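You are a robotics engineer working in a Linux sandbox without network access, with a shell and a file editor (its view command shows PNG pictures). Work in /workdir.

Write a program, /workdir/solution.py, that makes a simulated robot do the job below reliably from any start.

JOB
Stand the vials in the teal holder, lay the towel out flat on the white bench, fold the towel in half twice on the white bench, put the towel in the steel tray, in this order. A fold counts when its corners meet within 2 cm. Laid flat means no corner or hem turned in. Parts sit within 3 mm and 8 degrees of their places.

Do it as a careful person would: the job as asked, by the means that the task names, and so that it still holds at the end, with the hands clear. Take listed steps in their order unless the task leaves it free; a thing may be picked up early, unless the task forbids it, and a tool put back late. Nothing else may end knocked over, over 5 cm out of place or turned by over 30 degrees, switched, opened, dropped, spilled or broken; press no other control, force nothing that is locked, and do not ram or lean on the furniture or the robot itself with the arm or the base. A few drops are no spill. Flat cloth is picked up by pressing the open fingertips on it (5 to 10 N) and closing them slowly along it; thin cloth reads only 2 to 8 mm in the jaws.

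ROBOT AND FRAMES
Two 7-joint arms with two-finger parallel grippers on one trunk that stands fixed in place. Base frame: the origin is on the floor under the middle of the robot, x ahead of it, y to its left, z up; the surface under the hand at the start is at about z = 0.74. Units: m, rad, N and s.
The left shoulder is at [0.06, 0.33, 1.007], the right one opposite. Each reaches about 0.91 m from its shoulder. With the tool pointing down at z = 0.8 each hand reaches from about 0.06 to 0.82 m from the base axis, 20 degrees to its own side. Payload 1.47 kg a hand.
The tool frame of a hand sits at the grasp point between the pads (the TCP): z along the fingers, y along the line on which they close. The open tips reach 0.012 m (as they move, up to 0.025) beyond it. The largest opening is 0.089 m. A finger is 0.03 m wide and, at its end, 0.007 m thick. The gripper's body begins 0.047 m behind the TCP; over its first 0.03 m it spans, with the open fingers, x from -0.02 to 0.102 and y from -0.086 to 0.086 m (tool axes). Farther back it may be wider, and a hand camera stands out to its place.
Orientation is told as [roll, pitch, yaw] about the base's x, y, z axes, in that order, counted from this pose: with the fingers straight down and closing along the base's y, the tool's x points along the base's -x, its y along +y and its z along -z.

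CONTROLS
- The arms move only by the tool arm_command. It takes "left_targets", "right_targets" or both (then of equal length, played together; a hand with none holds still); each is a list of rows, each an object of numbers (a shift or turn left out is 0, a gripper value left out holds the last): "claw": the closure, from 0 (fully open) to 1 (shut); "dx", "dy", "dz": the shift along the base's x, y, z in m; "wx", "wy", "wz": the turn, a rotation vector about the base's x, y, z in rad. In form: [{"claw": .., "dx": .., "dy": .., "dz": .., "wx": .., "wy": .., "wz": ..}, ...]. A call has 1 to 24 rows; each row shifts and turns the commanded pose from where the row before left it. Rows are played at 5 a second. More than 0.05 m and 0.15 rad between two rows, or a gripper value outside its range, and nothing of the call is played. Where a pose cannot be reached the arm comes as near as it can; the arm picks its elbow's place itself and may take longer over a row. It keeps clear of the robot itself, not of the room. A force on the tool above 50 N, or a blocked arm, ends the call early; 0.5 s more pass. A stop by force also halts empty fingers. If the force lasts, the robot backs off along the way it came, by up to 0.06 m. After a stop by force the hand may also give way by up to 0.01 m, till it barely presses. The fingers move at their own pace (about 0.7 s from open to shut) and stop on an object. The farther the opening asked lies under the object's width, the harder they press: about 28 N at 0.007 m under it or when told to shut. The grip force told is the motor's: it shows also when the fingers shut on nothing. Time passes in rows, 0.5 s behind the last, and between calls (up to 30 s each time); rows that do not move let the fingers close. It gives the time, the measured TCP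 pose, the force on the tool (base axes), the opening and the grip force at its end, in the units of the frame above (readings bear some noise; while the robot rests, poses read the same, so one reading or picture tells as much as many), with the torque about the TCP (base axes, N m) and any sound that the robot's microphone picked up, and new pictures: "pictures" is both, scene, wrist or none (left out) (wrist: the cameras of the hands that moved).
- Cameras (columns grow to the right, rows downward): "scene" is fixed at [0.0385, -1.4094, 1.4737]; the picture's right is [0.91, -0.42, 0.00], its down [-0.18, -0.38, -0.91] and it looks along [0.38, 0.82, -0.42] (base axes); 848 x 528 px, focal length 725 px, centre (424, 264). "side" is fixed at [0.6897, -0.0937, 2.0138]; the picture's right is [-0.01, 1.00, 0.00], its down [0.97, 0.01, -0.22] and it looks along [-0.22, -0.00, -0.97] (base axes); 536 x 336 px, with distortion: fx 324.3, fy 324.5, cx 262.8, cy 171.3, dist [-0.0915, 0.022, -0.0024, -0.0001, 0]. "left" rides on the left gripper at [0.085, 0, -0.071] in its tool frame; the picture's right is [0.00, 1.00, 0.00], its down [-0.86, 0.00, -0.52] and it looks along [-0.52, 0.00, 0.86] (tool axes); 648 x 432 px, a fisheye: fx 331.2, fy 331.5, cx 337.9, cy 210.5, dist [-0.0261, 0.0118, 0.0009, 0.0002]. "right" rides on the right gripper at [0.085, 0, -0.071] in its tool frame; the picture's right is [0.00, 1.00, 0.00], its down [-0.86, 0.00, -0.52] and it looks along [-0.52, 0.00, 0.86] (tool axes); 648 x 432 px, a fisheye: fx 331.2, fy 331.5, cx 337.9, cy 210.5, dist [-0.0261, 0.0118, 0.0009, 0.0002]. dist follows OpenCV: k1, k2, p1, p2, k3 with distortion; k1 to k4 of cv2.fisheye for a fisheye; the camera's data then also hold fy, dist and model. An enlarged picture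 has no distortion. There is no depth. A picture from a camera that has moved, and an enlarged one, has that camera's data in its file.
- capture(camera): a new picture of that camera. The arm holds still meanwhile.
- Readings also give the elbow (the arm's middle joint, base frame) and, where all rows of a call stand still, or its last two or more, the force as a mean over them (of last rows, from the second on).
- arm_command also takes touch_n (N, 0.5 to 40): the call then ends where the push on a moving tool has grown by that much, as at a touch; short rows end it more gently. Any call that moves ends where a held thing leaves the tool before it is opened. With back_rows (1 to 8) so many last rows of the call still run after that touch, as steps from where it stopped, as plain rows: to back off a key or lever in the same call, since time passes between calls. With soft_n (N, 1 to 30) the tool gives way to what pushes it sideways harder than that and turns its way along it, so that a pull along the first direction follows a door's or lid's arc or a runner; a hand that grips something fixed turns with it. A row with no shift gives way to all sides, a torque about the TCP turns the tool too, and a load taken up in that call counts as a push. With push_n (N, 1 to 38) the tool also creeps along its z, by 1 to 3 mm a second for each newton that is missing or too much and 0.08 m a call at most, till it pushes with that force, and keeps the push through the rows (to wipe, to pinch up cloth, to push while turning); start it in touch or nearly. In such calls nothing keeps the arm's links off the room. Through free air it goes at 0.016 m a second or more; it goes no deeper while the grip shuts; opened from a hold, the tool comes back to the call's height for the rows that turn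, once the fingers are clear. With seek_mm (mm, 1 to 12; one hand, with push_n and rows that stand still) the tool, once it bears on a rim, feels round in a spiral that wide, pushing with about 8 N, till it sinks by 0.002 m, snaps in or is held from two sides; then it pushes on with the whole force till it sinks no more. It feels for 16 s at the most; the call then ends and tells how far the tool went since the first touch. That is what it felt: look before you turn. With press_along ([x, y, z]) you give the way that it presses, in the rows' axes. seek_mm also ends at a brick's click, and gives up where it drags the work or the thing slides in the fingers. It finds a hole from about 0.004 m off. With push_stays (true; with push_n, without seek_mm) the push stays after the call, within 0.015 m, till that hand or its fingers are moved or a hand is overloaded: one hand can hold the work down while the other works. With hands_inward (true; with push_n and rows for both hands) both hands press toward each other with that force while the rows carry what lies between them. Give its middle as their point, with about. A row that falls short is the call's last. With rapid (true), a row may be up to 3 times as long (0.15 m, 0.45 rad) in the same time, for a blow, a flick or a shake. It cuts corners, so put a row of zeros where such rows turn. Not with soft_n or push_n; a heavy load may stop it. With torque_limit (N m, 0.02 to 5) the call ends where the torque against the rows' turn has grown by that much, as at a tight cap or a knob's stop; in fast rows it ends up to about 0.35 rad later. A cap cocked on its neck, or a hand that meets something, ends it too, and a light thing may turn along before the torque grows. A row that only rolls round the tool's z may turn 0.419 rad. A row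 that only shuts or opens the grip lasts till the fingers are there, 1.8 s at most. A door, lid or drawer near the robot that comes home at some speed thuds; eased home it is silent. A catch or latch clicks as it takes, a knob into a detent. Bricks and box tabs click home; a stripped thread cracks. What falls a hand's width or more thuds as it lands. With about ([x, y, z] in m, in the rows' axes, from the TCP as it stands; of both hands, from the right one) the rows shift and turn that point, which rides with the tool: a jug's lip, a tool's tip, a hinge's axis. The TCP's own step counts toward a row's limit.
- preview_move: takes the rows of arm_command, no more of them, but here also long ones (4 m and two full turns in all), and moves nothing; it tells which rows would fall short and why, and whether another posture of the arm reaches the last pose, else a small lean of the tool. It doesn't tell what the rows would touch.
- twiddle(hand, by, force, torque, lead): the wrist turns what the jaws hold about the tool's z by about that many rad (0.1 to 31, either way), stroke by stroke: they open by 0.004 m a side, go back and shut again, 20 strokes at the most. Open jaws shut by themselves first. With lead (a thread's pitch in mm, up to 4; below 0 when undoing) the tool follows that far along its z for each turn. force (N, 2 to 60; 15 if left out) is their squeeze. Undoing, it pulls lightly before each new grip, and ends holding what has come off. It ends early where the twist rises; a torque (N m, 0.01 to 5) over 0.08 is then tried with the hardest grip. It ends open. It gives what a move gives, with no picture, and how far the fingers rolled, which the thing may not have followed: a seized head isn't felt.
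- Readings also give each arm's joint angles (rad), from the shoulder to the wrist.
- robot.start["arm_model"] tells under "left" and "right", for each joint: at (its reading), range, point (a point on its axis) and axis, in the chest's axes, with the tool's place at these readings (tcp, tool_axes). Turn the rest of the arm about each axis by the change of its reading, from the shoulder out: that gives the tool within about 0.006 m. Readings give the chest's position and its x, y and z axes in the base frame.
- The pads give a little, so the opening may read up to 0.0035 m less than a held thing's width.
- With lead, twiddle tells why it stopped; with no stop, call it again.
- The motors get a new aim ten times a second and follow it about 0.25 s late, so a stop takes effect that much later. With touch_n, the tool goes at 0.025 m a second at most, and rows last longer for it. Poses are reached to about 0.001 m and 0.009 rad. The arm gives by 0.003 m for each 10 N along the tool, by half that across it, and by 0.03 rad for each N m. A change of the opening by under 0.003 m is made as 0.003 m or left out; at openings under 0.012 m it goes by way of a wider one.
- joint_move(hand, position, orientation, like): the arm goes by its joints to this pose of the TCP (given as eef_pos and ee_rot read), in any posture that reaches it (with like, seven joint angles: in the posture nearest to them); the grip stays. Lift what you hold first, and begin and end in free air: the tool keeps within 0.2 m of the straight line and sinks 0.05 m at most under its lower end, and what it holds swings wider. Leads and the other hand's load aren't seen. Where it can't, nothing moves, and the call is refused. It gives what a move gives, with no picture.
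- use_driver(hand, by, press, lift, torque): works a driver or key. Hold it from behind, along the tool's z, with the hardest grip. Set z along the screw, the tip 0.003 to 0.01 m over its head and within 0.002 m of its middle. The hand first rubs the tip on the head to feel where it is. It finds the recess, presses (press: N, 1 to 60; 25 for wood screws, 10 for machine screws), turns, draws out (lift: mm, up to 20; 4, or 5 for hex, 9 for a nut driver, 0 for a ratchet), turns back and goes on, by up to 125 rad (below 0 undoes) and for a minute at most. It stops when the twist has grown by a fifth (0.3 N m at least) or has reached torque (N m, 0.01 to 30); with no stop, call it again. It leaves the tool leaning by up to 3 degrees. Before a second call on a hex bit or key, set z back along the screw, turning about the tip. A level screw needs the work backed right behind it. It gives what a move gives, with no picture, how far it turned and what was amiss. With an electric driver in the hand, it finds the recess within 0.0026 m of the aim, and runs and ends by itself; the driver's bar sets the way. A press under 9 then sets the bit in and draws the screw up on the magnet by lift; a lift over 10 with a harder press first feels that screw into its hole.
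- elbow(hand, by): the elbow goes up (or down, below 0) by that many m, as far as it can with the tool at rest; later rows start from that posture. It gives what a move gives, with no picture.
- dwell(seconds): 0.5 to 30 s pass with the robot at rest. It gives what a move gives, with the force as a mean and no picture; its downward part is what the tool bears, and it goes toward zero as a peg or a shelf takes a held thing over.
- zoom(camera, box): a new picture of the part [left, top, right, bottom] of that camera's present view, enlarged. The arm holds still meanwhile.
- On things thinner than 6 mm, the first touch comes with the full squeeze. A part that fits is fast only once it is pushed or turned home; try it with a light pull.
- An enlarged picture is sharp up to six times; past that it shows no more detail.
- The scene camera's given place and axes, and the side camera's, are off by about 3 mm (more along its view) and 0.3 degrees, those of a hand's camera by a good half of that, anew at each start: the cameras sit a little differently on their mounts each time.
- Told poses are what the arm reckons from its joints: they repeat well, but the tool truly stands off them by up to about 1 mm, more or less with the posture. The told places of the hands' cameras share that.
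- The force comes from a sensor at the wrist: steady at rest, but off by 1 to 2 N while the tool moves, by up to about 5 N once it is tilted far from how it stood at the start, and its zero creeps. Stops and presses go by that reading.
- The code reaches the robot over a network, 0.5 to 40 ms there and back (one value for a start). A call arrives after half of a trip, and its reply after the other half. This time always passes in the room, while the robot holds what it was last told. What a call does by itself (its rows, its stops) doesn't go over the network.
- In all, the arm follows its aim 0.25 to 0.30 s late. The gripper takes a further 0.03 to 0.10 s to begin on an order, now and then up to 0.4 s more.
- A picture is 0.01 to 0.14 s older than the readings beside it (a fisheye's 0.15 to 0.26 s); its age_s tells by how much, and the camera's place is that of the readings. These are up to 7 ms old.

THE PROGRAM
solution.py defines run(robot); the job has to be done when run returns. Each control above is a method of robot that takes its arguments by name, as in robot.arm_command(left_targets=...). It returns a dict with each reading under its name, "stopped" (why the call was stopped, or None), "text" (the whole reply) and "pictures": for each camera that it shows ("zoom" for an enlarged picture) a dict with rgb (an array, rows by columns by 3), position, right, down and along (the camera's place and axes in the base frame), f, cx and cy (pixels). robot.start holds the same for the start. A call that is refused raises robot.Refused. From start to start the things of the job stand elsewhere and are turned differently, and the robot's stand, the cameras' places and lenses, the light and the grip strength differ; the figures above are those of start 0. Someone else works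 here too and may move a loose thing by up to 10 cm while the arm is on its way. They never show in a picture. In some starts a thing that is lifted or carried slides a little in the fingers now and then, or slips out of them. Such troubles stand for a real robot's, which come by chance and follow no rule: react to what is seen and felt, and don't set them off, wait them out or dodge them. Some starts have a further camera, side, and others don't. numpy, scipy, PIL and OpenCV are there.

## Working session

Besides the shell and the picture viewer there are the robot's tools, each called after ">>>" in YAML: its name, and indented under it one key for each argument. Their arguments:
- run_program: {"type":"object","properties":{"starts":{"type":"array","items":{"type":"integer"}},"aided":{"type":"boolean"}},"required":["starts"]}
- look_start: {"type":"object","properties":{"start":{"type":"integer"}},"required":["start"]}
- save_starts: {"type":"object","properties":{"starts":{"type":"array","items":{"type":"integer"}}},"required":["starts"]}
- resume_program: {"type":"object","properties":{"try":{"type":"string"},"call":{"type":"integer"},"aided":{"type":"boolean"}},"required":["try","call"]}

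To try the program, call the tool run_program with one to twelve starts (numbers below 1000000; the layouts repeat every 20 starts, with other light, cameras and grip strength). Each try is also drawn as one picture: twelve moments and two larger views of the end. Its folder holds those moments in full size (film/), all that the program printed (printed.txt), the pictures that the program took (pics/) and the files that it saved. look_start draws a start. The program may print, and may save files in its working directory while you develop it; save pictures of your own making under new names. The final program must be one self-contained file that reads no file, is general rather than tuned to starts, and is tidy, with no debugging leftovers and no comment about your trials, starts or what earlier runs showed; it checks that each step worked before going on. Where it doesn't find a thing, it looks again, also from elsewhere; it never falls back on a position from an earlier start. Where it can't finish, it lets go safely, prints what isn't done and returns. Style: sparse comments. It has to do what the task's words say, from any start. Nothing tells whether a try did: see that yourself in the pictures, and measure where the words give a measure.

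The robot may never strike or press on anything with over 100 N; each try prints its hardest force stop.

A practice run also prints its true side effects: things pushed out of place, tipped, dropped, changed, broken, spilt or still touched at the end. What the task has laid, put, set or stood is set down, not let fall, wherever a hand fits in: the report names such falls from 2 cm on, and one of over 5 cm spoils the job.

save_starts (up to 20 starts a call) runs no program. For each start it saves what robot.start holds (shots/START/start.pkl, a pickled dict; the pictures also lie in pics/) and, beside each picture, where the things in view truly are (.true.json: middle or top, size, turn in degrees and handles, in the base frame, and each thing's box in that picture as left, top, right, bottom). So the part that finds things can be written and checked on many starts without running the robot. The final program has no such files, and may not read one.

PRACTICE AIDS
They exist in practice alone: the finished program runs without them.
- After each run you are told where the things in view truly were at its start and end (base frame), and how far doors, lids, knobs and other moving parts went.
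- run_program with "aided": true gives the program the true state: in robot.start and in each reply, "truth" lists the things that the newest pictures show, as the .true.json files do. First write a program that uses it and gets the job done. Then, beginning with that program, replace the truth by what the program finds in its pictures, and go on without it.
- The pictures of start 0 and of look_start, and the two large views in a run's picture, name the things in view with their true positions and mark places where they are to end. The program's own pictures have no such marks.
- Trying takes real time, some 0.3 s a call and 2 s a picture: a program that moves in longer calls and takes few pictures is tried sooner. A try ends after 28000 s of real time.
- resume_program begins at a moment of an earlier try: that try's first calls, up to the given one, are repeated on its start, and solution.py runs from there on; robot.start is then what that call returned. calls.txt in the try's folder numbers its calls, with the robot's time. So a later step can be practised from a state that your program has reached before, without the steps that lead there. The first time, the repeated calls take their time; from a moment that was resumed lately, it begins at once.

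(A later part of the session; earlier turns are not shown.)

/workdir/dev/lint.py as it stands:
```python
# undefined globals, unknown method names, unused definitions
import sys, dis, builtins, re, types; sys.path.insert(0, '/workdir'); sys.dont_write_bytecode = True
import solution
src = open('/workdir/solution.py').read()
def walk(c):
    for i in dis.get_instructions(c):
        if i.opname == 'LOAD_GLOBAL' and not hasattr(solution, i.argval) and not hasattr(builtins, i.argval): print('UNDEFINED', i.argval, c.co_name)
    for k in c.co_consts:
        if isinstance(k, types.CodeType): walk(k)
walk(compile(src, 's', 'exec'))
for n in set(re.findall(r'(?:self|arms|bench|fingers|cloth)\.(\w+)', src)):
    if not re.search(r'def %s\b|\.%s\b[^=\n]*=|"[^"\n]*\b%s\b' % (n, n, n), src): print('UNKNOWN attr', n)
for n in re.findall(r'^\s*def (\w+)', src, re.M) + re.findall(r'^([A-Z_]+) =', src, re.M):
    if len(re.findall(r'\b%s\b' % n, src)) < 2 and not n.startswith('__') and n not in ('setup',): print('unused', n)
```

```bash
cd /workdir && cat src/f_towel.py
```

```text
# width: the jaws' opening; bite: from the edge that they close across to the inner finger; tilt: lowers the outer
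# finger to the bench; inset: from the outline to the middle of the fingers; least: the thinnest good hold
Pinch = namedtuple("Pinch", "width bite tilt inset press least")
TIP = Pinch(0.04, 0.0, 0.0, 0.016, 6.5, 0.0009)
TUFT = Pinch(0.038, 0.0, 0.0, 0.05, 6.5, 0.0009)
HEM = Pinch(0.036, 0.032, 0.02, 0.016, 8.0, 0.0009)
RIDGE = Pinch(0.04, 0.0, 0.0, 0.013, 8.0, 0.0009)
CREASE = Pinch(0.038, 0.026, 0.11, 0.016, 7.0, 0.003)
SCOOP_TILT = 0.8
CREASE_TILT = 0.7
FLIP_END = 0.02
OVER_THE_RIM = ((0.06, 0.185), (0.06, 0.128), (0.0, 0.125), (-0.04, 0.117), (-0.075, 0.095), (-0.11, 0.06),
                (-0.145, 0.015), (-0.166, -0.016), (-0.173, -0.024))
Grip = namedtuple("Grip", "point out outer pinch")
Grip.__doc__ = "The jaws close along out, near a point of the outline that faces outer."


def between_fingers(grip):
    pinch = grip.pinch
    return grip.point - pinch.inset * grip.outer + (pinch.width / 2 - pinch.bite if pinch.bite else 0) * grip.out


def deeper(grip):
    return grip._replace(point=grip.point - 0.005 * (grip.outer + bool(grip.pinch.bite) * grip.out))


def line_grips(ends, out, pinch):
    """Grips for the two ends of a line, given by hand."""
    axis = unit(ends["left"] - ends["right"])
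    out = across(axis) * np.sign(across(axis) @ out)
    return {hand: Grip(ends[hand], out, SIDE[hand] * axis, pinch) for hand in HANDS}


def corner_grip(corner, pinch):
    return Grip(corner.p, across(corner.out), corner.out, pinch)


def by_hand(pair, key=lambda p: p[1]):
    return dict(zip(HANDS, sorted(pair, key=key, reverse=True)))


class Scoop(namedtuple("Scoop", "corner way splay camera depth opening")):
    """The left hand's approach to an edge that runs to the right from a corner; the cloth lies along the way."""

    def pose(self, inset, forward, height=0.002, width=None):
        point = at(self.corner - inset * across(self.way) + forward * self.way, BENCH_Z + height)
        pointing = turned(self.way, -self.splay)
        yaw = yaw_for("left", self.corner, self.camera * across(pointing))
        return lower_tip_at(point, yaw, SCOOP_TILT * pointing, self.opening if width is None else width)


class Hold:
    """Poses for two hands that hold the towel between them and turn it till they stand on an axis."""

    def __init__(self, arms, axis):
        left, right = (arms.tips(hand)[:2] for hand in HANDS)
        self.middle, self.apart, self.heading = (left + right) / 2, norm(left - right), heading(left - right)
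        self.turn = wrap(heading(axis) - self.heading)
        self.yaws = {hand: arms.aim[hand].yaw for hand in HANDS}

    def poses(self, xy, z, share=1.0, lean=UPRIGHT):
        poses = {}
        for hand in HANDS:
            point = at(xy + SIDE[hand] * self.apart / 2 * along(self.heading + share * self.turn), z)
            yaw = within_wrist(hand, point, self.yaws[hand] + share * self.turn)
            poses[hand] = tips_at(point, yaw, lean_to_reach(hand, point, lean))
        return poses

    def trailing(self, tail, way):
        """Lays half a towel's length down along a way from tail on; every layer is dragged all the while."""
        top = HANGING + 0.012
        knots = ((-0.035, top), (-0.028, HANGING), (0.015, HANGING - 0.012), (0.07, HANGING - 0.042),
                 (0.13, 0.06), (HANGING - 0.012, 0.016), (HANGING, 0.009))
        return [self.poses(tail + shift * way, BENCH_Z + height, lean=0.45 * (height / top - 1) * way) for shift, height in knots]


class Fingers:
    """Pinches cloth up and lets it go."""

    def __init__(self, arms):
        self.arms = arms

    def holding(self):
        return [hand for hand in HANDS if TIP.least < self.arms.width(hand) < 0.0125]

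    def choose_yaws(self, grips, axis):
        """Yaws that keep the cameras out of the other hand's way and the wrists in range, also once on the axis."""
        points = np.array([grip.point for grip in grips.values()])
        turn = wrap(heading(axis) - heading(points[0] - points[1])) if len(points) == 2 else 0.0

        def cost(yaws):
            total, bodies = 0.0, []
            for (hand, grip), yaw in zip(grips.items(), yaws):
                later = points.mean(0) + turned(grip.point - points.mean(0), turn)
                total += abs(yaw - self.arms.aim[hand].yaw) + 20 * (abs(wrist_turn(hand, grip.point, yaw) - np.pi) > 2.8)
                total += 10 * (abs(wrist_turn(hand, later, yaw + turn) - np.pi) > 2.6)
                bodies.append(between_fingers(grip) - np.linspace(0, 0.06, 4)[:, None] * along(yaw))
            if len(bodies) == 2:
                total += 1000 * max(0.0, 0.115 - np.linalg.norm(bodies[0][:, None] - bodies[1], axis=2).min())
            return total

        options = [[yaw_for(hand, grip.point, s * grip.outer) for s in (1, -1)] for hand, grip in grips.items()]
        return dict(zip(grips, min(itertools.product(*options), key=cost)))

    @staticmethod
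    def over(hand, grip, yaw, height):
        point = between_fingers(grip)
        outward = grip.outer * np.sign(grip.outer @ along(azimuth(hand, point)))
        for angle in np.arange(0.0, 0.4, 0.02):
            lean = angle * outward - grip.pinch.tilt * grip.out
            if stretch(hand, tips_at(at(point, BENCH_Z), yaw, lean)) < STRETCH_LIMIT:
                break
        return tips_over(point, height, yaw, lean, grip.pinch.width)

    def refined(self, hand, grip):
        view = self.arms.look(hand)
        if grip.pinch in (TIP, TUFT):
            point = find_tip(view, grip.point, grip.outer)
        elif grip.pinch.bite:
            point = find_corner(view, grip.point, grip.out, grip.outer)
        else:
            point = find_middle(view, grip.point, grip.outer)
        print('take', hand, grip.point, point, round(self.arms.aim[hand].yaw, 2), self.arms.aim[hand].lean)
        return None if point is None else grip._replace(point=point)

    def close(self, grips):
        """Presses the open fingertips on the cloth and closes them slowly along it."""
        arms = self.arms
        for _ in range(4):
            excess = {hand: arms.force(hand)[2] - grip.pinch.press for hand, grip in grips.items()}
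            if max(map(abs, excess.values())) < 1.5:
                break
            arms.go({hand: arms.shifted(hand, excess[hand] * 0.0005 * UP) for hand in grips})
        for share in (0.62, 0.32, 0.0, 0.0):
            if arms.go({hand: arms.shifted(hand, width=share * grip.pinch.width) for hand, grip in grips.items()}) and not share:
                break

    def floor(self, hand):
        """Where the hand would be with its fingertips on the bench."""
        return at(self.arms.aim[hand].p, BENCH_Z + (self.arms.position(hand) - self.arms.tips(hand))[2])

    def lift(self, hands, height):
        self.arms.sync(hands)
        self.arms.go({hand: self.arms.aim[hand]._replace(p=self.floor(hand) + height * UP) for hand in hands}, step=0.01)

    def take(self, grips, axis=LEFTWARD):
        """Pinches the towel after a close look and lifts it a little; a hand with a poor hold tries again."""
        arms, hands = self.arms, list(grips)
        yaws = self.choose_yaws(grips, axis)

        def descend(*heights):
            return arms.go({hand: [self.over(hand, grip, yaws[hand], h) for h in heights] for hand, grip in grips.items()})

        arms.roll(yaws)
        if not descend(0.14, 0.085, 0.085):
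            return False
        grips = {hand: self.refined(hand, grip) for hand, grip in grips.items()}
        arms.sync(hands)
        if not all(grips.values()) or not descend(0.05, 0.02, 0.009, 0.004, -0.0007):
            return False
        for last in (False, False, True):
            self.close(grips)
            self.lift(hands, 0.035)
            peek(self, 'lifted'); print('widths', [arms.width(h) for h in hands])
            grips = {hand: deeper(grip) for hand, grip in grips.items() if arms.width(hand) < grip.pinch.least}
            if self.holding() == hands and (last or not grips):
                return True
            self.lift(hands, 0.008)
            if last or not grips or not descend(0.008, 0.008, 0.004, -0.0007):
                break
        self.let_go(hands, 0.03)
        return False

    def draw_taut(self, hold, xy, z, apart):
        hold.apart = max(hold.apart, apart)
        self.arms.go(hold.poses(xy, z), step=0.003, touch_n=2.5)
        hold.apart = norm(self.arms.tips("left") - self.arms.tips("right")) - 0.001
        print('apart', hold.apart, self.arms.force('left'), self.arms.force('right'), self.arms.width('left'), self.arms.width('right'))
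        peek(self, 'hang')
        return len(self.holding()) == 2

    def carry(self, steps, step):
        """Plays poses, given by hand; tells whether these hands still hold the towel at the last of them."""
        arms, hands = self.arms, list(steps[0])
        for _ in range(3):
            if arms.go({hand: [poses[hand] for poses in steps] for hand in hands}, step) or self.holding() != hands:
                break
            offsets = [norm(poses[hands[0]].p - arms.position(hands[0])) for poses in steps]
            steps = steps[min(np.argmin(offsets) + 1, len(steps) - 1):]
        return self.holding() == hands and all(norm(steps[-1][hand].p - arms.position(hand)) < 0.015 for hand in hands)

    def scoop(self, scoop, held, raised, beside, least):
        """While the right hand raises an edge, a left finger slides under it and on to the corner; there the jaws shut."""
        arms, under, depth, (low, high) = self.arms, scoop.pose, scoop.depth, raised
        entry, end = (scoop.corner - held) @ across(scoop.way) - beside, 0.018
        for _ in range(3):
            if "right" not in self.holding():
                break
            arms.go({"right": [low, high]}, step=0.01)
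            arms.go({"left": [under(entry - 0.044, -0.06, 0.05), under(entry, -0.05, 0.03)] + 2 * [under(entry, -0.01, 0.006)]})
            arms.sync(["left"])
            peek(self, 'entry')
            if (arms.go({"left": [under(entry, 0.01), under(entry, depth + 0.013), under(entry - 0.034, depth + 0.01)]}, step=0.006)
                    and arms.go({"left": under((entry + end) / 2 - 0.012, depth + 0.005), "right": low}, step=0.005)
                    and arms.go({"left": under(end, depth)}, step=0.005, touch_n=8.0)):
                peek(self, 'scooped')
                widths = *np.arange(scoop.opening - 0.008, 0.01, -0.01), 0.0, 0.0
                arms.go({"left": [under(end, depth, width=width) for width in widths]})
                print('widths', [arms.width(h) for h in HANDS])
                if len(self.holding()) == 2 and least < arms.width("left") < 0.008:
                    return True
            arms.go({"left": [arms.shifted("left", 0.006 * UP, 0.02), arms.shifted("left", at(-0.06 * scoop.way, 0.016))]}, step=0.01)
        return False

    def take_strip(self, corner, way):
        """Both layers of the open corner for the left hand; the right hand's jaws are still round the crease."""
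        arms, left = self.arms, across(way)
        arms.go({"right": arms.shifted("right", width=0.0)})
        held, yaw = arms.tips("right")[:2], arms.aim["right"].yaw
        raised = [tips_at(at(held + forward * way, BENCH_Z + height), yaw + swing, tilt * turned(left, swing))
                  for forward, height, tilt, swing in ((0.005, 0.03, CREASE_TILT, 0.0), (0.014, 0.056, 1.05, 0.25))]
        scoop = Scoop(corner, way, splay=0.0, camera=-1, depth=0.018, opening=0.08)
        ready = scoop.pose(0.018, -0.03, 0.12)
        arms.go({"left": arms.aim["left"]._replace(p=ready.p + at(0.1 * way + 0.05 * left, 0.1))})
        arms.roll({"left": ready.yaw})
        return arms.go({"left": ready}) and self.scoop(scoop, held, raised, 0.021, 0.88 * min(arms.width("right"), 0.0024))

    def take_pack(self, corner, way):
        """All layers of the crease's open end for the left hand; the right hand holds its closed end."""
        arms, left = self.arms, across(way)
        held, yaw = arms.tips("right")[:2], arms.aim["right"].yaw
        raised = [tips_at(at(held + forward * way + 0.004 * left, BENCH_Z + height), yaw, 0.25 * way + tilt * left)
                  for forward, height, tilt in ((0.004, 0.025, 0.12), (0.01, 0.045, 0.2))]
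        arms.go({"right": raised}, step=0.01)
        seen = find_corner(arms.look("left"), corner, -way, left)
        print('pack corner', corner, seen)
        if seen is None:
            return False
        scoop = Scoop(seen, way, splay=0.5, camera=1, depth=0.03, opening=0.07)
        ready = scoop.pose(-0.04, 0.08, 0.075)
        arms.swing("left", ready, (0.5, 2.4, -0.6))
        return arms.go({"left": [ready, scoop.pose(0.0, -0.04, 0.045)]}) and self.scoop(scoop, held, raised, 0.064, 0.0035)

    def hand_over(self):
        """Both hands stand the stiff crease up; the right one slides to its middle and takes it alone."""
        arms, held = self.arms, self.arms.tips("right")[:2]
        left = unit((arms.tips("left") - 0.017 * arms.axes("left")[:, 2])[:2] - held)
        way, apart = -across(left), (arms.tips("left")[:2] - held) @ left

        def on_crease(hand, shift, height, tilt, width=None):
            point = at(held + 0.025 * way + shift * left, BENCH_Z + height)
            return tips_at(point, yaw_for(hand, point, SIDE[hand] * left), 0.1 * way + tilt * left)._replace(width=width)

        if not self.carry([{"left": on_crease("left", apart - 0.002, 0.05, -0.35), "right": on_crease("right", 0.0, 0.063, 0.1)}], 0.01):
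            return False
        for height in (0.05, 0.04):
            arms.go({"right": arms.shifted("right", width=0.05)})
            arms.go({"right": [on_crease("right", apart - 0.07, height, 0.1, width) for width in (0.05, 0.05, 0.03, 0.015, 0.0, 0.0)]}, step=0.01)
            print('handed', [arms.width(h) for h in HANDS])
            if "right" in self.holding() and arms.width("right") > CREASE.least:
                self.let_go(["left"], 0.04)
                return True
        return False

    def turn_over(self, far, way):
        """Carries the end that both hands hold over to the far one; the right hand rolls over with it."""
        arms, left = self.arms, across(way)
        start, yaws = {hand: arms.tips(hand) for hand in HANDS}, {hand: arms.aim[hand].yaw for hand in HANDS}
        apart = (start["left"] - start["right"])[:2] @ left

        def poses(share):
            ends = {"left": at(far - 0.035 * way - 0.009 * left, BENCH_Z + FLIP_END),
                    "right": at(far - 0.013 * way - (0.009 + apart) * left, BENCH_Z + 0.014)}
            points = {hand: start[hand] + np.sin(np.pi * share / 2) ** 2 * (ends[hand] - start[hand])
                      + 0.105 * np.sin(np.pi * share) * UP for hand in HANDS}
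            leans = {"left": np.interp(share, (0.0, 0.7), (SCOOP_TILT, -0.45)) * way, "right": CREASE_TILT * left}
< truncated lines 279-298 >
...aw
        if self.arms.go({hand: [over(0.08), over(0.05), over(0.05)]}):
            peek(self, 'pat')
            self.arms.sync([hand])
            self.arms.go({hand: [over(height) for height in (0.02, 0.008, 0.0, 0.0, 0.0, 0.06)]}, step=0.015)

    def let_go(self, hands, width):
        arms = self.arms
        peek(self, 'release')
        arms.go({hand: [arms.shifted(hand, width=width)] + [arms.shifted(hand, z * UP) for z in (0.0, 0.008, 0.02, 0.11)]
                 for hand in hands})


class Towel:
    """Spreads the towel, folds it twice and lays it in the tray; begins anew if a step spoils it."""

    def __init__(self, arms, bench):
        self.arms, self.bench, self.fingers = arms, bench, Fingers(arms)
        self.clutter = find_clutter(bench.views)
        self.cloth = find_towel(bench.views)
        self.shunned = []
        self.held_hem = -AHEAD
        self.strip = None
        self.steps_done = 0

    def run(self):
        self.look()
        for attempt in range(4):
            if attempt:
                self.steps_done = 0
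                self.shake_out()
            for step in (self.spread, self.fold_once, self.fold_again, self.stow):
                print('==', step.__name__)
                if not step():
                    break
                self.steps_done += 1
            else:
                return
            if ONCE: break
        raise Failed("the towel did not come to lie as it should")

    @staticmethod
    def viewpoint(hand, xy):
        offset = xy - shoulder(hand)[:2]
        p = at(shoulder(hand)[:2] + min(norm(offset), 0.56) * unit(offset), LOOK_Z)
        return Pose(p, yaw_for(hand, p, SIDE[hand] * LEFTWARD), UPRIGHT, 0.016)

    def look(self, near=None, z=CLOTH_Z):
        if near is None:
            near = self.cloth.box.centre if self.cloth else np.array([0.5, 0.0])
        for shift in (0.0, 0.0, 0.25, -0.25):
            middle = np.array([max(near[0], 0.36), np.clip(near[1] + shift, -0.3, 0.3)])
            self.arms.park({hand: self.viewpoint(hand, middle + 0.15 * SIDE[hand] * LEFTWARD) for hand in HANDS})
            views = [self.arms.look(hand) for hand in HANDS]
            self.bench.note_holder(views)
            self.cloth = c = find_towel(views, z)
            if c: print('cloth share %.3f whole %d ragged %.3f' % (c.share, c.whole, c.ragged), 'sides', c.sides.round(3), 'missing', c.missing.round(3), 'quad', c.quad.round(3).tolist())
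            note(self)
            if self.cloth and self.cloth.whole:
                return
            if self.cloth:
                near = self.cloth.box.centre
        if not self.cloth:
            raise Failed("the towel is nowhere to be seen")

    def clearance(self):
        """For each point of the plan, half the side of the largest free square round it."""
        blocked = self.clutter.copy()
        for box in filter(None, (self.bench.tray, self.bench.holder, self.bench.rack)):
            blocked |= box.gap(PLAN) < 0
        return cv2.distanceTransform(np.uint8(~blocked), cv2.DIST_C, 3) * CELL

    def free_spot(self):
        score = 4 * np.minimum(self.clearance() - TOWEL / 2, 0.045) - np.linalg.norm(PLAN - [0.5, 0.0], axis=2)
        return PLAN.reshape(-1, 2)[score.argmax()]

    def gap(self, xy):
        """How far a point is from the rims of the tray, the holder and the rack."""
        return min(abs(box.gap(xy)) for box in filter(None, (self.bench.tray, self.bench.holder, self.bench.rack)))

    def free_corners(self):
        """The outline's corners that fingers can get down to."""
        return [c for c in self.cloth.corners() if self.gap(c.p - 0.02 * c.out) > 0.03]

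    def spread(self):
        vain = 0
        for _ in range(CYCLES):
            share, corners = self.cloth.share, self.choose_corners()
            if corners and vain < 2:
                self.hang_and_lay(corners)
                vain = vain + 1 if self.cloth.share < min(share + 0.1, 0.8) else 0
            else:
                self.shake_out()
                vain = 0
            if self.lies_flat(0.935, 0.012) or share > 0.9 and self.lies_flat(0.925, 0.018):
                return True
        return False

    def lies_flat(self, share, missing):
        return self.cloth.misfit(TOWEL, TOWEL) < 0.025 and self.cloth.missing.max() < missing and self.cloth.share > share

    def is_hem(self, a, b):
        v = Box(a.p, unit(b.p - a.p), None).local(self.cloth.outline)[:, 1]
        return 0.7 < norm(a.p - b.p) / TOWEL < 1.05 and min(v.max(), -v.min()) < 0.025

    def choose_corners(self):
        """Two points of the outline that are likely to be corners of the towel, best the ends of one hem."""
        def merit(pair):
            a, b = pair.values()
            blunt = sum(max(0.0, c.angle - 1.7) for c in (a, b))
            shunned = sum(nearest(self.shunned, c.p, 0.05) is not None for c in (a, b))
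            far = sum(max(0.0, norm(c.p - shoulder(hand)[:2]) - 0.71) for hand, c in pair.items())
            slant, abreast = unit(a.p - b.p)
            return (self.is_hem(a, b) * (1.6 + 0.6 * slant) + 6 * min(norm(a.p - b.p), 0.34) + abreast
                    - 2 * blunt - 0.3 * shunned - 15 * far)

        print('corners', [(c.p.round(3).tolist(), round(c.angle, 2)) for c in self.cloth.corners()])
        pairs = [by_hand(pair, lambda c: c.p[1]) for pair in itertools.combinations(self.free_corners(), 2)
                 if norm(pair[0].p - pair[1].p) > 0.2]
        return max(pairs, key=merit, default=None)

    def hang_and_lay(self, corners):
        """Hangs the towel between the hands, draws it taut and trails it out on the bench."""
        arms, fingers, spot = self.arms, self.fingers, self.free_spot()
        ends, hem = {hand: c.p for hand, c in corners.items()}, self.is_hem(*corners.values())
        print('spot', spot, 'pair', ends, hem); print('NOTE', 'hem' if hem else 'diag')
        inward = self.cloth.outline.mean(0) - ends["left"]
        grips = {hand: grip if hem and 1.2 < corners[hand].angle < 2.05 else corner_grip(corners[hand], TIP)
                 for hand, grip in line_grips(ends, -inward, HEM).items()}
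        self.shunned = list(ends.values())
        if not fingers.take(grips):
            return self.look()
        hold = Hold(arms, LEFTWARD)
        way = AHEAD * np.sign(inward @ across(ends["left"] - ends["right"])) if hem else AHEAD
        top, start = BENCH_Z + TOWEL + 0.005, spot - (TOWEL / 2 + 0.03) * way
        up = [hold.poses(hold.middle, BENCH_Z + 0.06, 0.0), hold.poses((hold.middle + spot) / 2, BENCH_Z + 0.24, 0.5),
              hold.poses(spot - 0.05 * AHEAD, top)]
        if fingers.carry(up, 0.035) and fingers.draw_taut(hold, spot - 0.05 * AHEAD, top, TOWEL - 0.022 if hem else 0.43):
            end = spot + (TOWEL / 2 - 0.02) * way if hold.apart < TOWEL else self.room_for(spot + 0.13 * way, hold.apart)
            knots = ((0.0, top - BENCH_Z), (0.4, 0.2), (0.8, 0.05), (0.93, 0.018), (1.0, 0.006))
            if fingers.carry([hold.poses(start + t * (end - start), BENCH_Z + height) for t, height in knots], 0.03):
                self.shunned = [arms.tips(hand)[:2] for hand in HANDS]
                self.held_hem = (self.held_hem + way) / 2 if self.cloth.share > 0.85 else way
                fingers.let_go(HANDS, 0.045)
        self.put_down()
        self.look(spot)

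    def room_for(self, middle, apart):
        """Shifts a place for both hands sideways till each has room."""
        room = self.clearance()
        shifts = np.linspace(-0.1, 0.1, 21)[:, None] * LEFTWARD
        gaps = np.minimum(*(on_plan(room, middle + shifts + s * apart / 2 * LEFTWARD) for s in (1, -1)))
        return middle + shifts[np.argmax(np.minimum(gaps, 0.08) - 0.1 * abs(shifts[:, 1]))]

    def shake_out(self):
        """Lifts the towel by a tuft of its top layer, so that it falls open and shows other corners."""
        def cost(choice):
            hand, corner = choice
            return abs(corner.angle - np.pi / 2) + 3 * abs(norm(corner.p - shoulder(hand)[:2]) - 0.58)

        print('NOTE shake')
        choices = [(min(HANDS, key=lambda hand: norm(c.p - shoulder(hand)[:2])), c) for c in self.free_corners()]
        if not choices:
            raise Failed("the towel offers no hold")
        hand, corner = min(choices, key=cost)
        self.bench.stand_aside(OTHER[hand])
        self.fingers.take({hand: corner_grip(corner, TUFT)})
        self.put_down()
        self.look()

    def put_down(self):
        """If a hand still holds the towel, trails it across the free spot and lets go."""
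        arms, spot = self.arms, self.free_spot()
        if not self.fingers.holding():
            return
        hand = self.fingers.holding()[-1]
        arms.go({OTHER[hand]: arms.shifted(OTHER[hand], width=0.04)})
        self.bench.stand_aside(OTHER[hand])
        way, first = unit([1.0, SIDE[hand]]), arms.tips(hand)
        points = [at(first + 0.3 * (at(spot, 0) - first), BENCH_Z + 0.4)]
        points += [at(spot + shift * way, BENCH_Z + height) for shift, height in ((-0.05, 0.52), (-0.2, 0.48), (0.16, 0.06), (0.21, 0.012))]
        for point in points:
            arms.go({hand: tips_at(point, within_wrist(hand, point, arms.aim[hand].yaw), lean_to_reach(hand, point))}, 0.035)
        self.cloth, self.shunned = None, [arms.tips(hand)[:2]]
        self.fingers.let_go([hand], 0.045)

    def pinch_up(self, size, grips, axis=LEFTWARD):
        """Takes the towel by these grips while it is a rectangle of about that size."""
        for _ in range(4):
            if self.cloth.misfit(*size) > 0.035:
                break
            if self.fingers.take(grips(), axis):
                return True
            self.look()
        return False

    def strip_place(self):
        """Where the towel, folded once, leaves room for the hands, and a heading that the left wrist can point along."""
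        room = np.minimum(*(on_plan(self.clearance(), PLAN + s * TOWEL / 4 * AHEAD) for s in (1, -1))) - TOWEL / 4
        elbow_room = self.bench.tray.gap(PLAN - [TOWEL / 2 - 0.03, TOWEL / 4])
        score = 4 * np.minimum(room, 0.02) + 2 * np.minimum(elbow_room, 0.11) - np.linalg.norm(PLAN - [0.49, 0.01], axis=2)
        middle = PLAN.reshape(-1, 2)[score.argmax()]
        return middle, along(np.clip(azimuth("left", middle + [-TOWEL / 2, TOWEL / 4]) + 0.65, 0.0, 0.5))

    def fold_once(self):
        """Lifts the towel by its middle line, so that the halves hang together, and trails it out lengthwise.
        The hem that was held keeps a curl and would tuck under if it led; turned this way, it trails."""
        def middle(a, b):
            return (a + b) / 2 + 0.45 * max(0.0, TOWEL - norm(a - b)) * self.held_hem

        def grips():
            return line_grips({hand: middle(*self.cloth.edge(SIDE[hand] * LEFTWARD)) for hand in HANDS}, AHEAD, RIDGE)

        arms, fingers = self.arms, self.fingers
        spot, way = self.strip_place()
        print('strip place', spot, way)
        if not self.pinch_up((TOWEL, TOWEL), grips, way):
            return False
        hold, top, left = Hold(arms, way), BENCH_Z + HANGING + 0.03, across(way)
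        up = [hold.poses(hold.middle + t * (spot - hold.middle), top, t) for t in np.linspace(0, 1, 7)]
        if (fingers.carry(up, 0.02) and fingers.draw_taut(hold, spot, top, TOWEL - 2 * RIDGE.inset)
                and fingers.carry(hold.trailing(spot + TOWEL / 4 * left, -left), 0.015)):
            arms.go({"right": arms.shifted("right", width=0.014)})
            fingers.let_go(["left"], 0.018)
            arms.park({"left": self.viewpoint("left", spot + 0.1 * LEFTWARD)})
            self.strip = find_strip(arms.look("left"), spot, way)
            note(self)
            if self.strip:
                return True
            fingers.let_go(["right"], 0.018)
        self.put_down()
        self.look(spot)
        return False

    def fold_again(self):
        (near, far), fingers = self.strip, self.fingers
        way = unit(far - near)
        if fingers.take_strip(near, way):
            fingers.turn_over(far, way)
        self.put_down()
        self.look(far - TOWEL / 4 * (way + across(way)))
        peek(self, 'lying')
        return self.cloth.misfit(TOWEL / 2, TOWEL / 2) < FOLD_SLACK

    def pick_up_pack(self):
        """Ends with the middle of the last crease in the right hand."""
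        def grips():
            return line_grips(by_hand(self.cloth.edge(-AHEAD)), -AHEAD, CREASE)

        arms, fingers = self.arms, self.fingers
        for _ in range(3):
            if not self.pinch_up((TOWEL / 2, TOWEL / 2), lambda: {"right": grips()["right"]}):
                break
            corner, way = grips()["left"].point, -grips()["left"].out
            if fingers.take_pack(corner, way) and fingers.hand_over():
                return True
            if fingers.holding():
                back = {hand: at(((corner - arms.tips(hand)[:2]) @ way + 0.01) * way, 0.012) for hand in fingers.holding()}
                arms.go({hand: arms.aim[hand]._replace(p=fingers.floor(hand) + by) for hand, by in back.items()}, step=0.01)
            fingers.let_go(HANDS, 0.03)
            self.look()
        return False

    def stow(self):
        """Draws the towel into the tray over the far rim, which brushes its flaring layers together."""
        def held(xy, z, tilt=0.0):
            return tips_at(at(xy, z), yaw_for("right", xy, -across(way)), tilt * way + 0.1 * across(way))

        arms, bench, fingers = self.arms, self.bench, self.fingers
        if not self.pick_up_pack():
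            return False
        start, way = arms.tips("right")[:2], -across(along(arms.aim["right"].yaw))
        arms.park({"left": self.viewpoint("left", start + [-0.1, 0.2])})
        path = [held(start + 0.04 * way, BENCH_Z + 0.11), held(start + 0.07 * way, TRAY_RIM_Z + OVER_THE_RIM[0][1])]
        for _ in range(3):
            tray = bench.tray
            way = along(wrap(heading(tray.axis), np.pi / 2))
            rim = tray.centre + TRAY_HALF * way - 0.008 * across(way)
            ready, *draw = (held(rim + shift * way, TRAY_RIM_Z + height, np.clip(-3 * shift, 0.0, 0.3)) for shift, height in OVER_THE_RIM)
            if not fingers.carry([{"right": pose} for pose in path + [ready]], 0.025):
                break
            arms.go({"left": self.viewpoint("left", tray.centre + [-0.1, 0.35])})
            print('tray seen', bench.note_holder([arms.look("left")]), tray.centre, bench.tray.centre)
            peek(self, 'hang')
            path = []
            if norm(bench.tray.centre - tray.centre) < 0.012:
                if fingers.carry([{"right": pose} for pose in draw], 0.012):
                    fingers.let_go(["right"], 0.03)
                break
        self.put_down()
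        self.look(bench.tray.centre, TRAY_FLOOR_Z + 0.004)
        peek(self, 'lying')
        return self.cloth.misfit(TOWEL / 2, TOWEL / 2) < FOLD_SLACK and bench.tray.gap(self.cloth.quad).max() < 0
```

```bash
cd /workdir && sed -n 276,302p src/f_towel.py; cat src/b_view.py; cat dev/main_towel.py dev/build.sh
```

```text
            points = {hand: start[hand] + np.sin(np.pi * share / 2) ** 2 * (ends[hand] - start[hand])
                      + 0.105 * np.sin(np.pi * share) * UP for hand in HANDS}
            leans = {"left": np.interp(share, (0.0, 0.7), (SCOOP_TILT, -0.45)) * way, "right": CREASE_TILT * left}
            rolls = {"left": 0.0, "right": -np.pi * min(1.0, 1.1 * share)}
            return {hand: tips_at(p, yaws[hand] + rolls[hand], lean_to_reach(hand, p, leans[hand])) for hand, p in points.items()}

        for shares, out, aside in (((0.125, 0.25, 0.375, 0.5, 0.5), left, way), ((0.625, 0.75, 0.85, 0.85), way, left)):
            if not self.carry([poses(share) for share in shares], 0.02):
                return
            far = far + (find_edge(arms.look("left"), far - 0.03 * aside, out, 0.015) or 0.0) * out
            print('far', far); note(self)
        if self.carry([poses(0.93), poses(1.0)], 0.02):
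            peek(self, 'turned')
            arms.go({hand: [arms.shifted(hand, width=width)] + [arms.shifted(hand, at(k * off, z)) for k, z in ((0, 0), (1, 0.01), (1.5, 0.08))]
                     for hand, width, off in (("left", 0.04, 0.02 * way), ("right", 0.014, -0.02 * left))}, step=0.02)
            self.pat("left", far - 0.012 * (way + left), BENCH_Z)

    def pat(self, hand, xy, z):
        """Presses curled corners flat."""
        def over(height):
            return tips_over(xy, z - BENCH_Z + height, yaw, lean_to_reach(hand, at(xy, z)), 0.0)

        yaw = self.arms.aim[hand].yaw
        if self.arms.go({hand: [over(0.08), over(0.05), over(0.05)]}):
            peek(self, 'pat')
            self.arms.sync([hand])
            self.arms.go({hand: [over(height) for height in (0.02, 0.008, 0.0, 0.0, 0.0, 0.06)]}, step=0.015)


class View:
    """A picture with its camera model and its pixels sorted by colour."""

    def __init__(self, picture):
        self.origin = np.array(picture["position"], float)
        self.axes = np.array([picture[k] for k in ("right", "down", "along")], float)
        self.focal = np.array([picture["f"], picture.get("fy", picture["f"])], float)
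        self.centre = np.array([picture["cx"], picture["cy"]], float)
        self.model = picture.get("model")
        self.dist = np.array(picture.get("dist", np.zeros(5)), float)

        rgb = cv2.GaussianBlur(np.asarray(picture["rgb"], np.float32), (0, 0), 0.7)
        pixels = rgb[::4, ::4].reshape(-1, 3)
        grey = pixels[(pixels.min(1) > 0.72 * pixels.max(1)) & (pixels.min(1) > 60)]
        white = np.median(grey[grey.sum(1) >= np.median(grey.sum(1))], 0) if len(grey) > 50 else 190.0
        rgb /= white
        r, g, b = np.log(rgb + 0.06).transpose(2, 0, 1)
        hue = np.degrees(np.arctan2(b - g, g - r))
        chroma = np.hypot(b - g, g - r)
        self.level = rgb.mean(2)
        self.green = (chroma > 0.15) & (hue > -42) & (hue < -3) & (rgb[..., 1] > 0.05)
        self.teal = (chroma > 0.2) & (hue > 1) & (hue < 30)
        self.purple = (chroma > 0.27) & (hue > 95) & (hue < 135)
        self.grey = chroma < 0.15
        black = cv2.medianBlur(np.uint8(self.grey & (self.level < 0.3)), 5) > 0
        self.clear = ~grown(shrunk(black, 4), 8)
        self.clear[int(0.92 * len(rgb)):] = False

    def project(self, points):
        c = (np.asarray(points, float) - self.origin) @ self.axes.T
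        xy = c[..., :2] / np.maximum(c[..., 2:], 1e-4)
        r2 = (xy ** 2).sum(-1, keepdims=True)
        k = self.dist
        if self.model == "fisheye":
            r = np.sqrt(r2) + 1e-9
            t = np.arctan(r)
            xy = xy * t * np.polyval([k[3], k[2], k[1], k[0], 1.0], t * t) / r
        elif self.model:
            r2 = np.minimum(r2, 2.0)
            shear = 2 * (xy @ [k[3], k[2]])[..., None]
            xy = xy * (np.polyval([k[4], k[1], k[0], 1.0], r2) + shear) + r2 * [k[3], k[2]]
        return xy * self.focal + self.centre

    def rays(self, pixels):
        xy = ((np.asarray(pixels, float) - self.centre) / self.focal).reshape(-1, 1, 2)
        if self.model == "fisheye":
            xy = cv2.fisheye.undistortPoints(xy, np.eye(3), self.dist)
        elif self.model:
            xy = cv2.undistortPoints(xy, np.eye(3), self.dist)
        rays = np.c_[xy[:, 0], np.ones(len(xy))] @ self.axes
        rays /= np.linalg.norm(rays, axis=1, keepdims=True)
        return rays.reshape(np.shape(pixels)[:-1] + (3,))

    def on_plane(self, pixels, z):
        rays = self.rays(pixels)
        return self.origin[:2] + rays[..., :2] * (z - self.origin[2]) / np.minimum(rays[..., 2:], -1e-3)

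    def sample(self, image, xy, z, outside=0.0):
        """An image's values at a grid of level points."""
        points = np.concatenate([xy, np.full(xy.shape[:-1] + (1,), z)], -1)
        pixels = np.clip(self.project(points), -9, 9999).astype(np.float32)
        return cv2.remap(image.astype(np.float32), pixels, None, cv2.INTER_LINEAR, borderValue=outside)

    def outlines(self, mask, z):
        """The outlines of a mask's patches, cast on a level plane, the largest first."""
        contours = cv2.findContours(mask.astype(np.uint8), cv2.RETR_EXTERNAL, cv2.CHAIN_APPROX_NONE)[0]
        cast = [self.on_plane(c[:, 0], z) for c in contours if len(c) > 5]
        return sorted((o for o in cast if in_work_area(o.mean(0))), key=area, reverse=True)


def grown(mask, cells):
    return cv2.dilate(np.uint8(mask), np.ones((2 * cells + 1,) * 2, np.uint8)) > 0


def shrunk(mask, cells):
    return ~grown(~mask, cells)


def in_work_area(xy):
    return 0.12 < xy[0] < 0.95 and abs(xy[1]) < 0.75


def area(outline):
    return cv2.contourArea(np.float32(outline))


def grid(centre, axis, half, cell):
    """Level points round a centre; the first index runs along the axis, the second across it."""
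    u, v = (np.arange(-round(h / cell), round(h / cell) + 1) * cell for h in half)
    return centre + u[:, None, None] * axis + v[None, :, None] * across(axis)

def run(robot):
    global TIP, HEM, PEEK, VARIANT, FOLD_SLACK, CYCLES, ONCE
    PEEK = ('lying',); CYCLES = 4; ONCE = True
    np.set_printoptions(precision=4, suppress=True, legacy='1.25')
    h = int(np.asarray(robot.start['pictures']['scene']['rgb'], np.int64).sum())
    VARIANT = h % 3; FOLD_SLACK = 0.02
    TIP = TIP._replace(inset=(.016, .032, .046)[VARIANT])
    r = Spy(robot); a = Arms(r); b = Bench(a); r.limit = 2000
    print('VARIANT', VARIANT)
    fold, once = Towel.fold_again, Towel.fold_once
    def fold_again(self):
        global PEEK
        PEEK = ('scooped', 'turned', 'lying'); return fold(self)
    def fold_once(self):
        peek(self, 'lying'); return once(self)
    Towel.fold_again, Towel.fold_once = fold_again, fold_once
    try:
        v = Vials(a, b); v.take_stock()
        Towel(a, b).run()
        print('DONE')
    except Failed as e:
        print('FAILED', e)
    except Exception:
        import traceback; print('FAILED crash', traceback.format_exc())
    print('real', _time.time() - r.t0)
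#!/bin/bash
# build.sh [main file]  -> solution.py with the logging wrapper
cd /workdir; cat src/[a-y]_*.py dev/dbg.py ${1:-dev/main.py} > solution.py; python3 dev/lint.py
```

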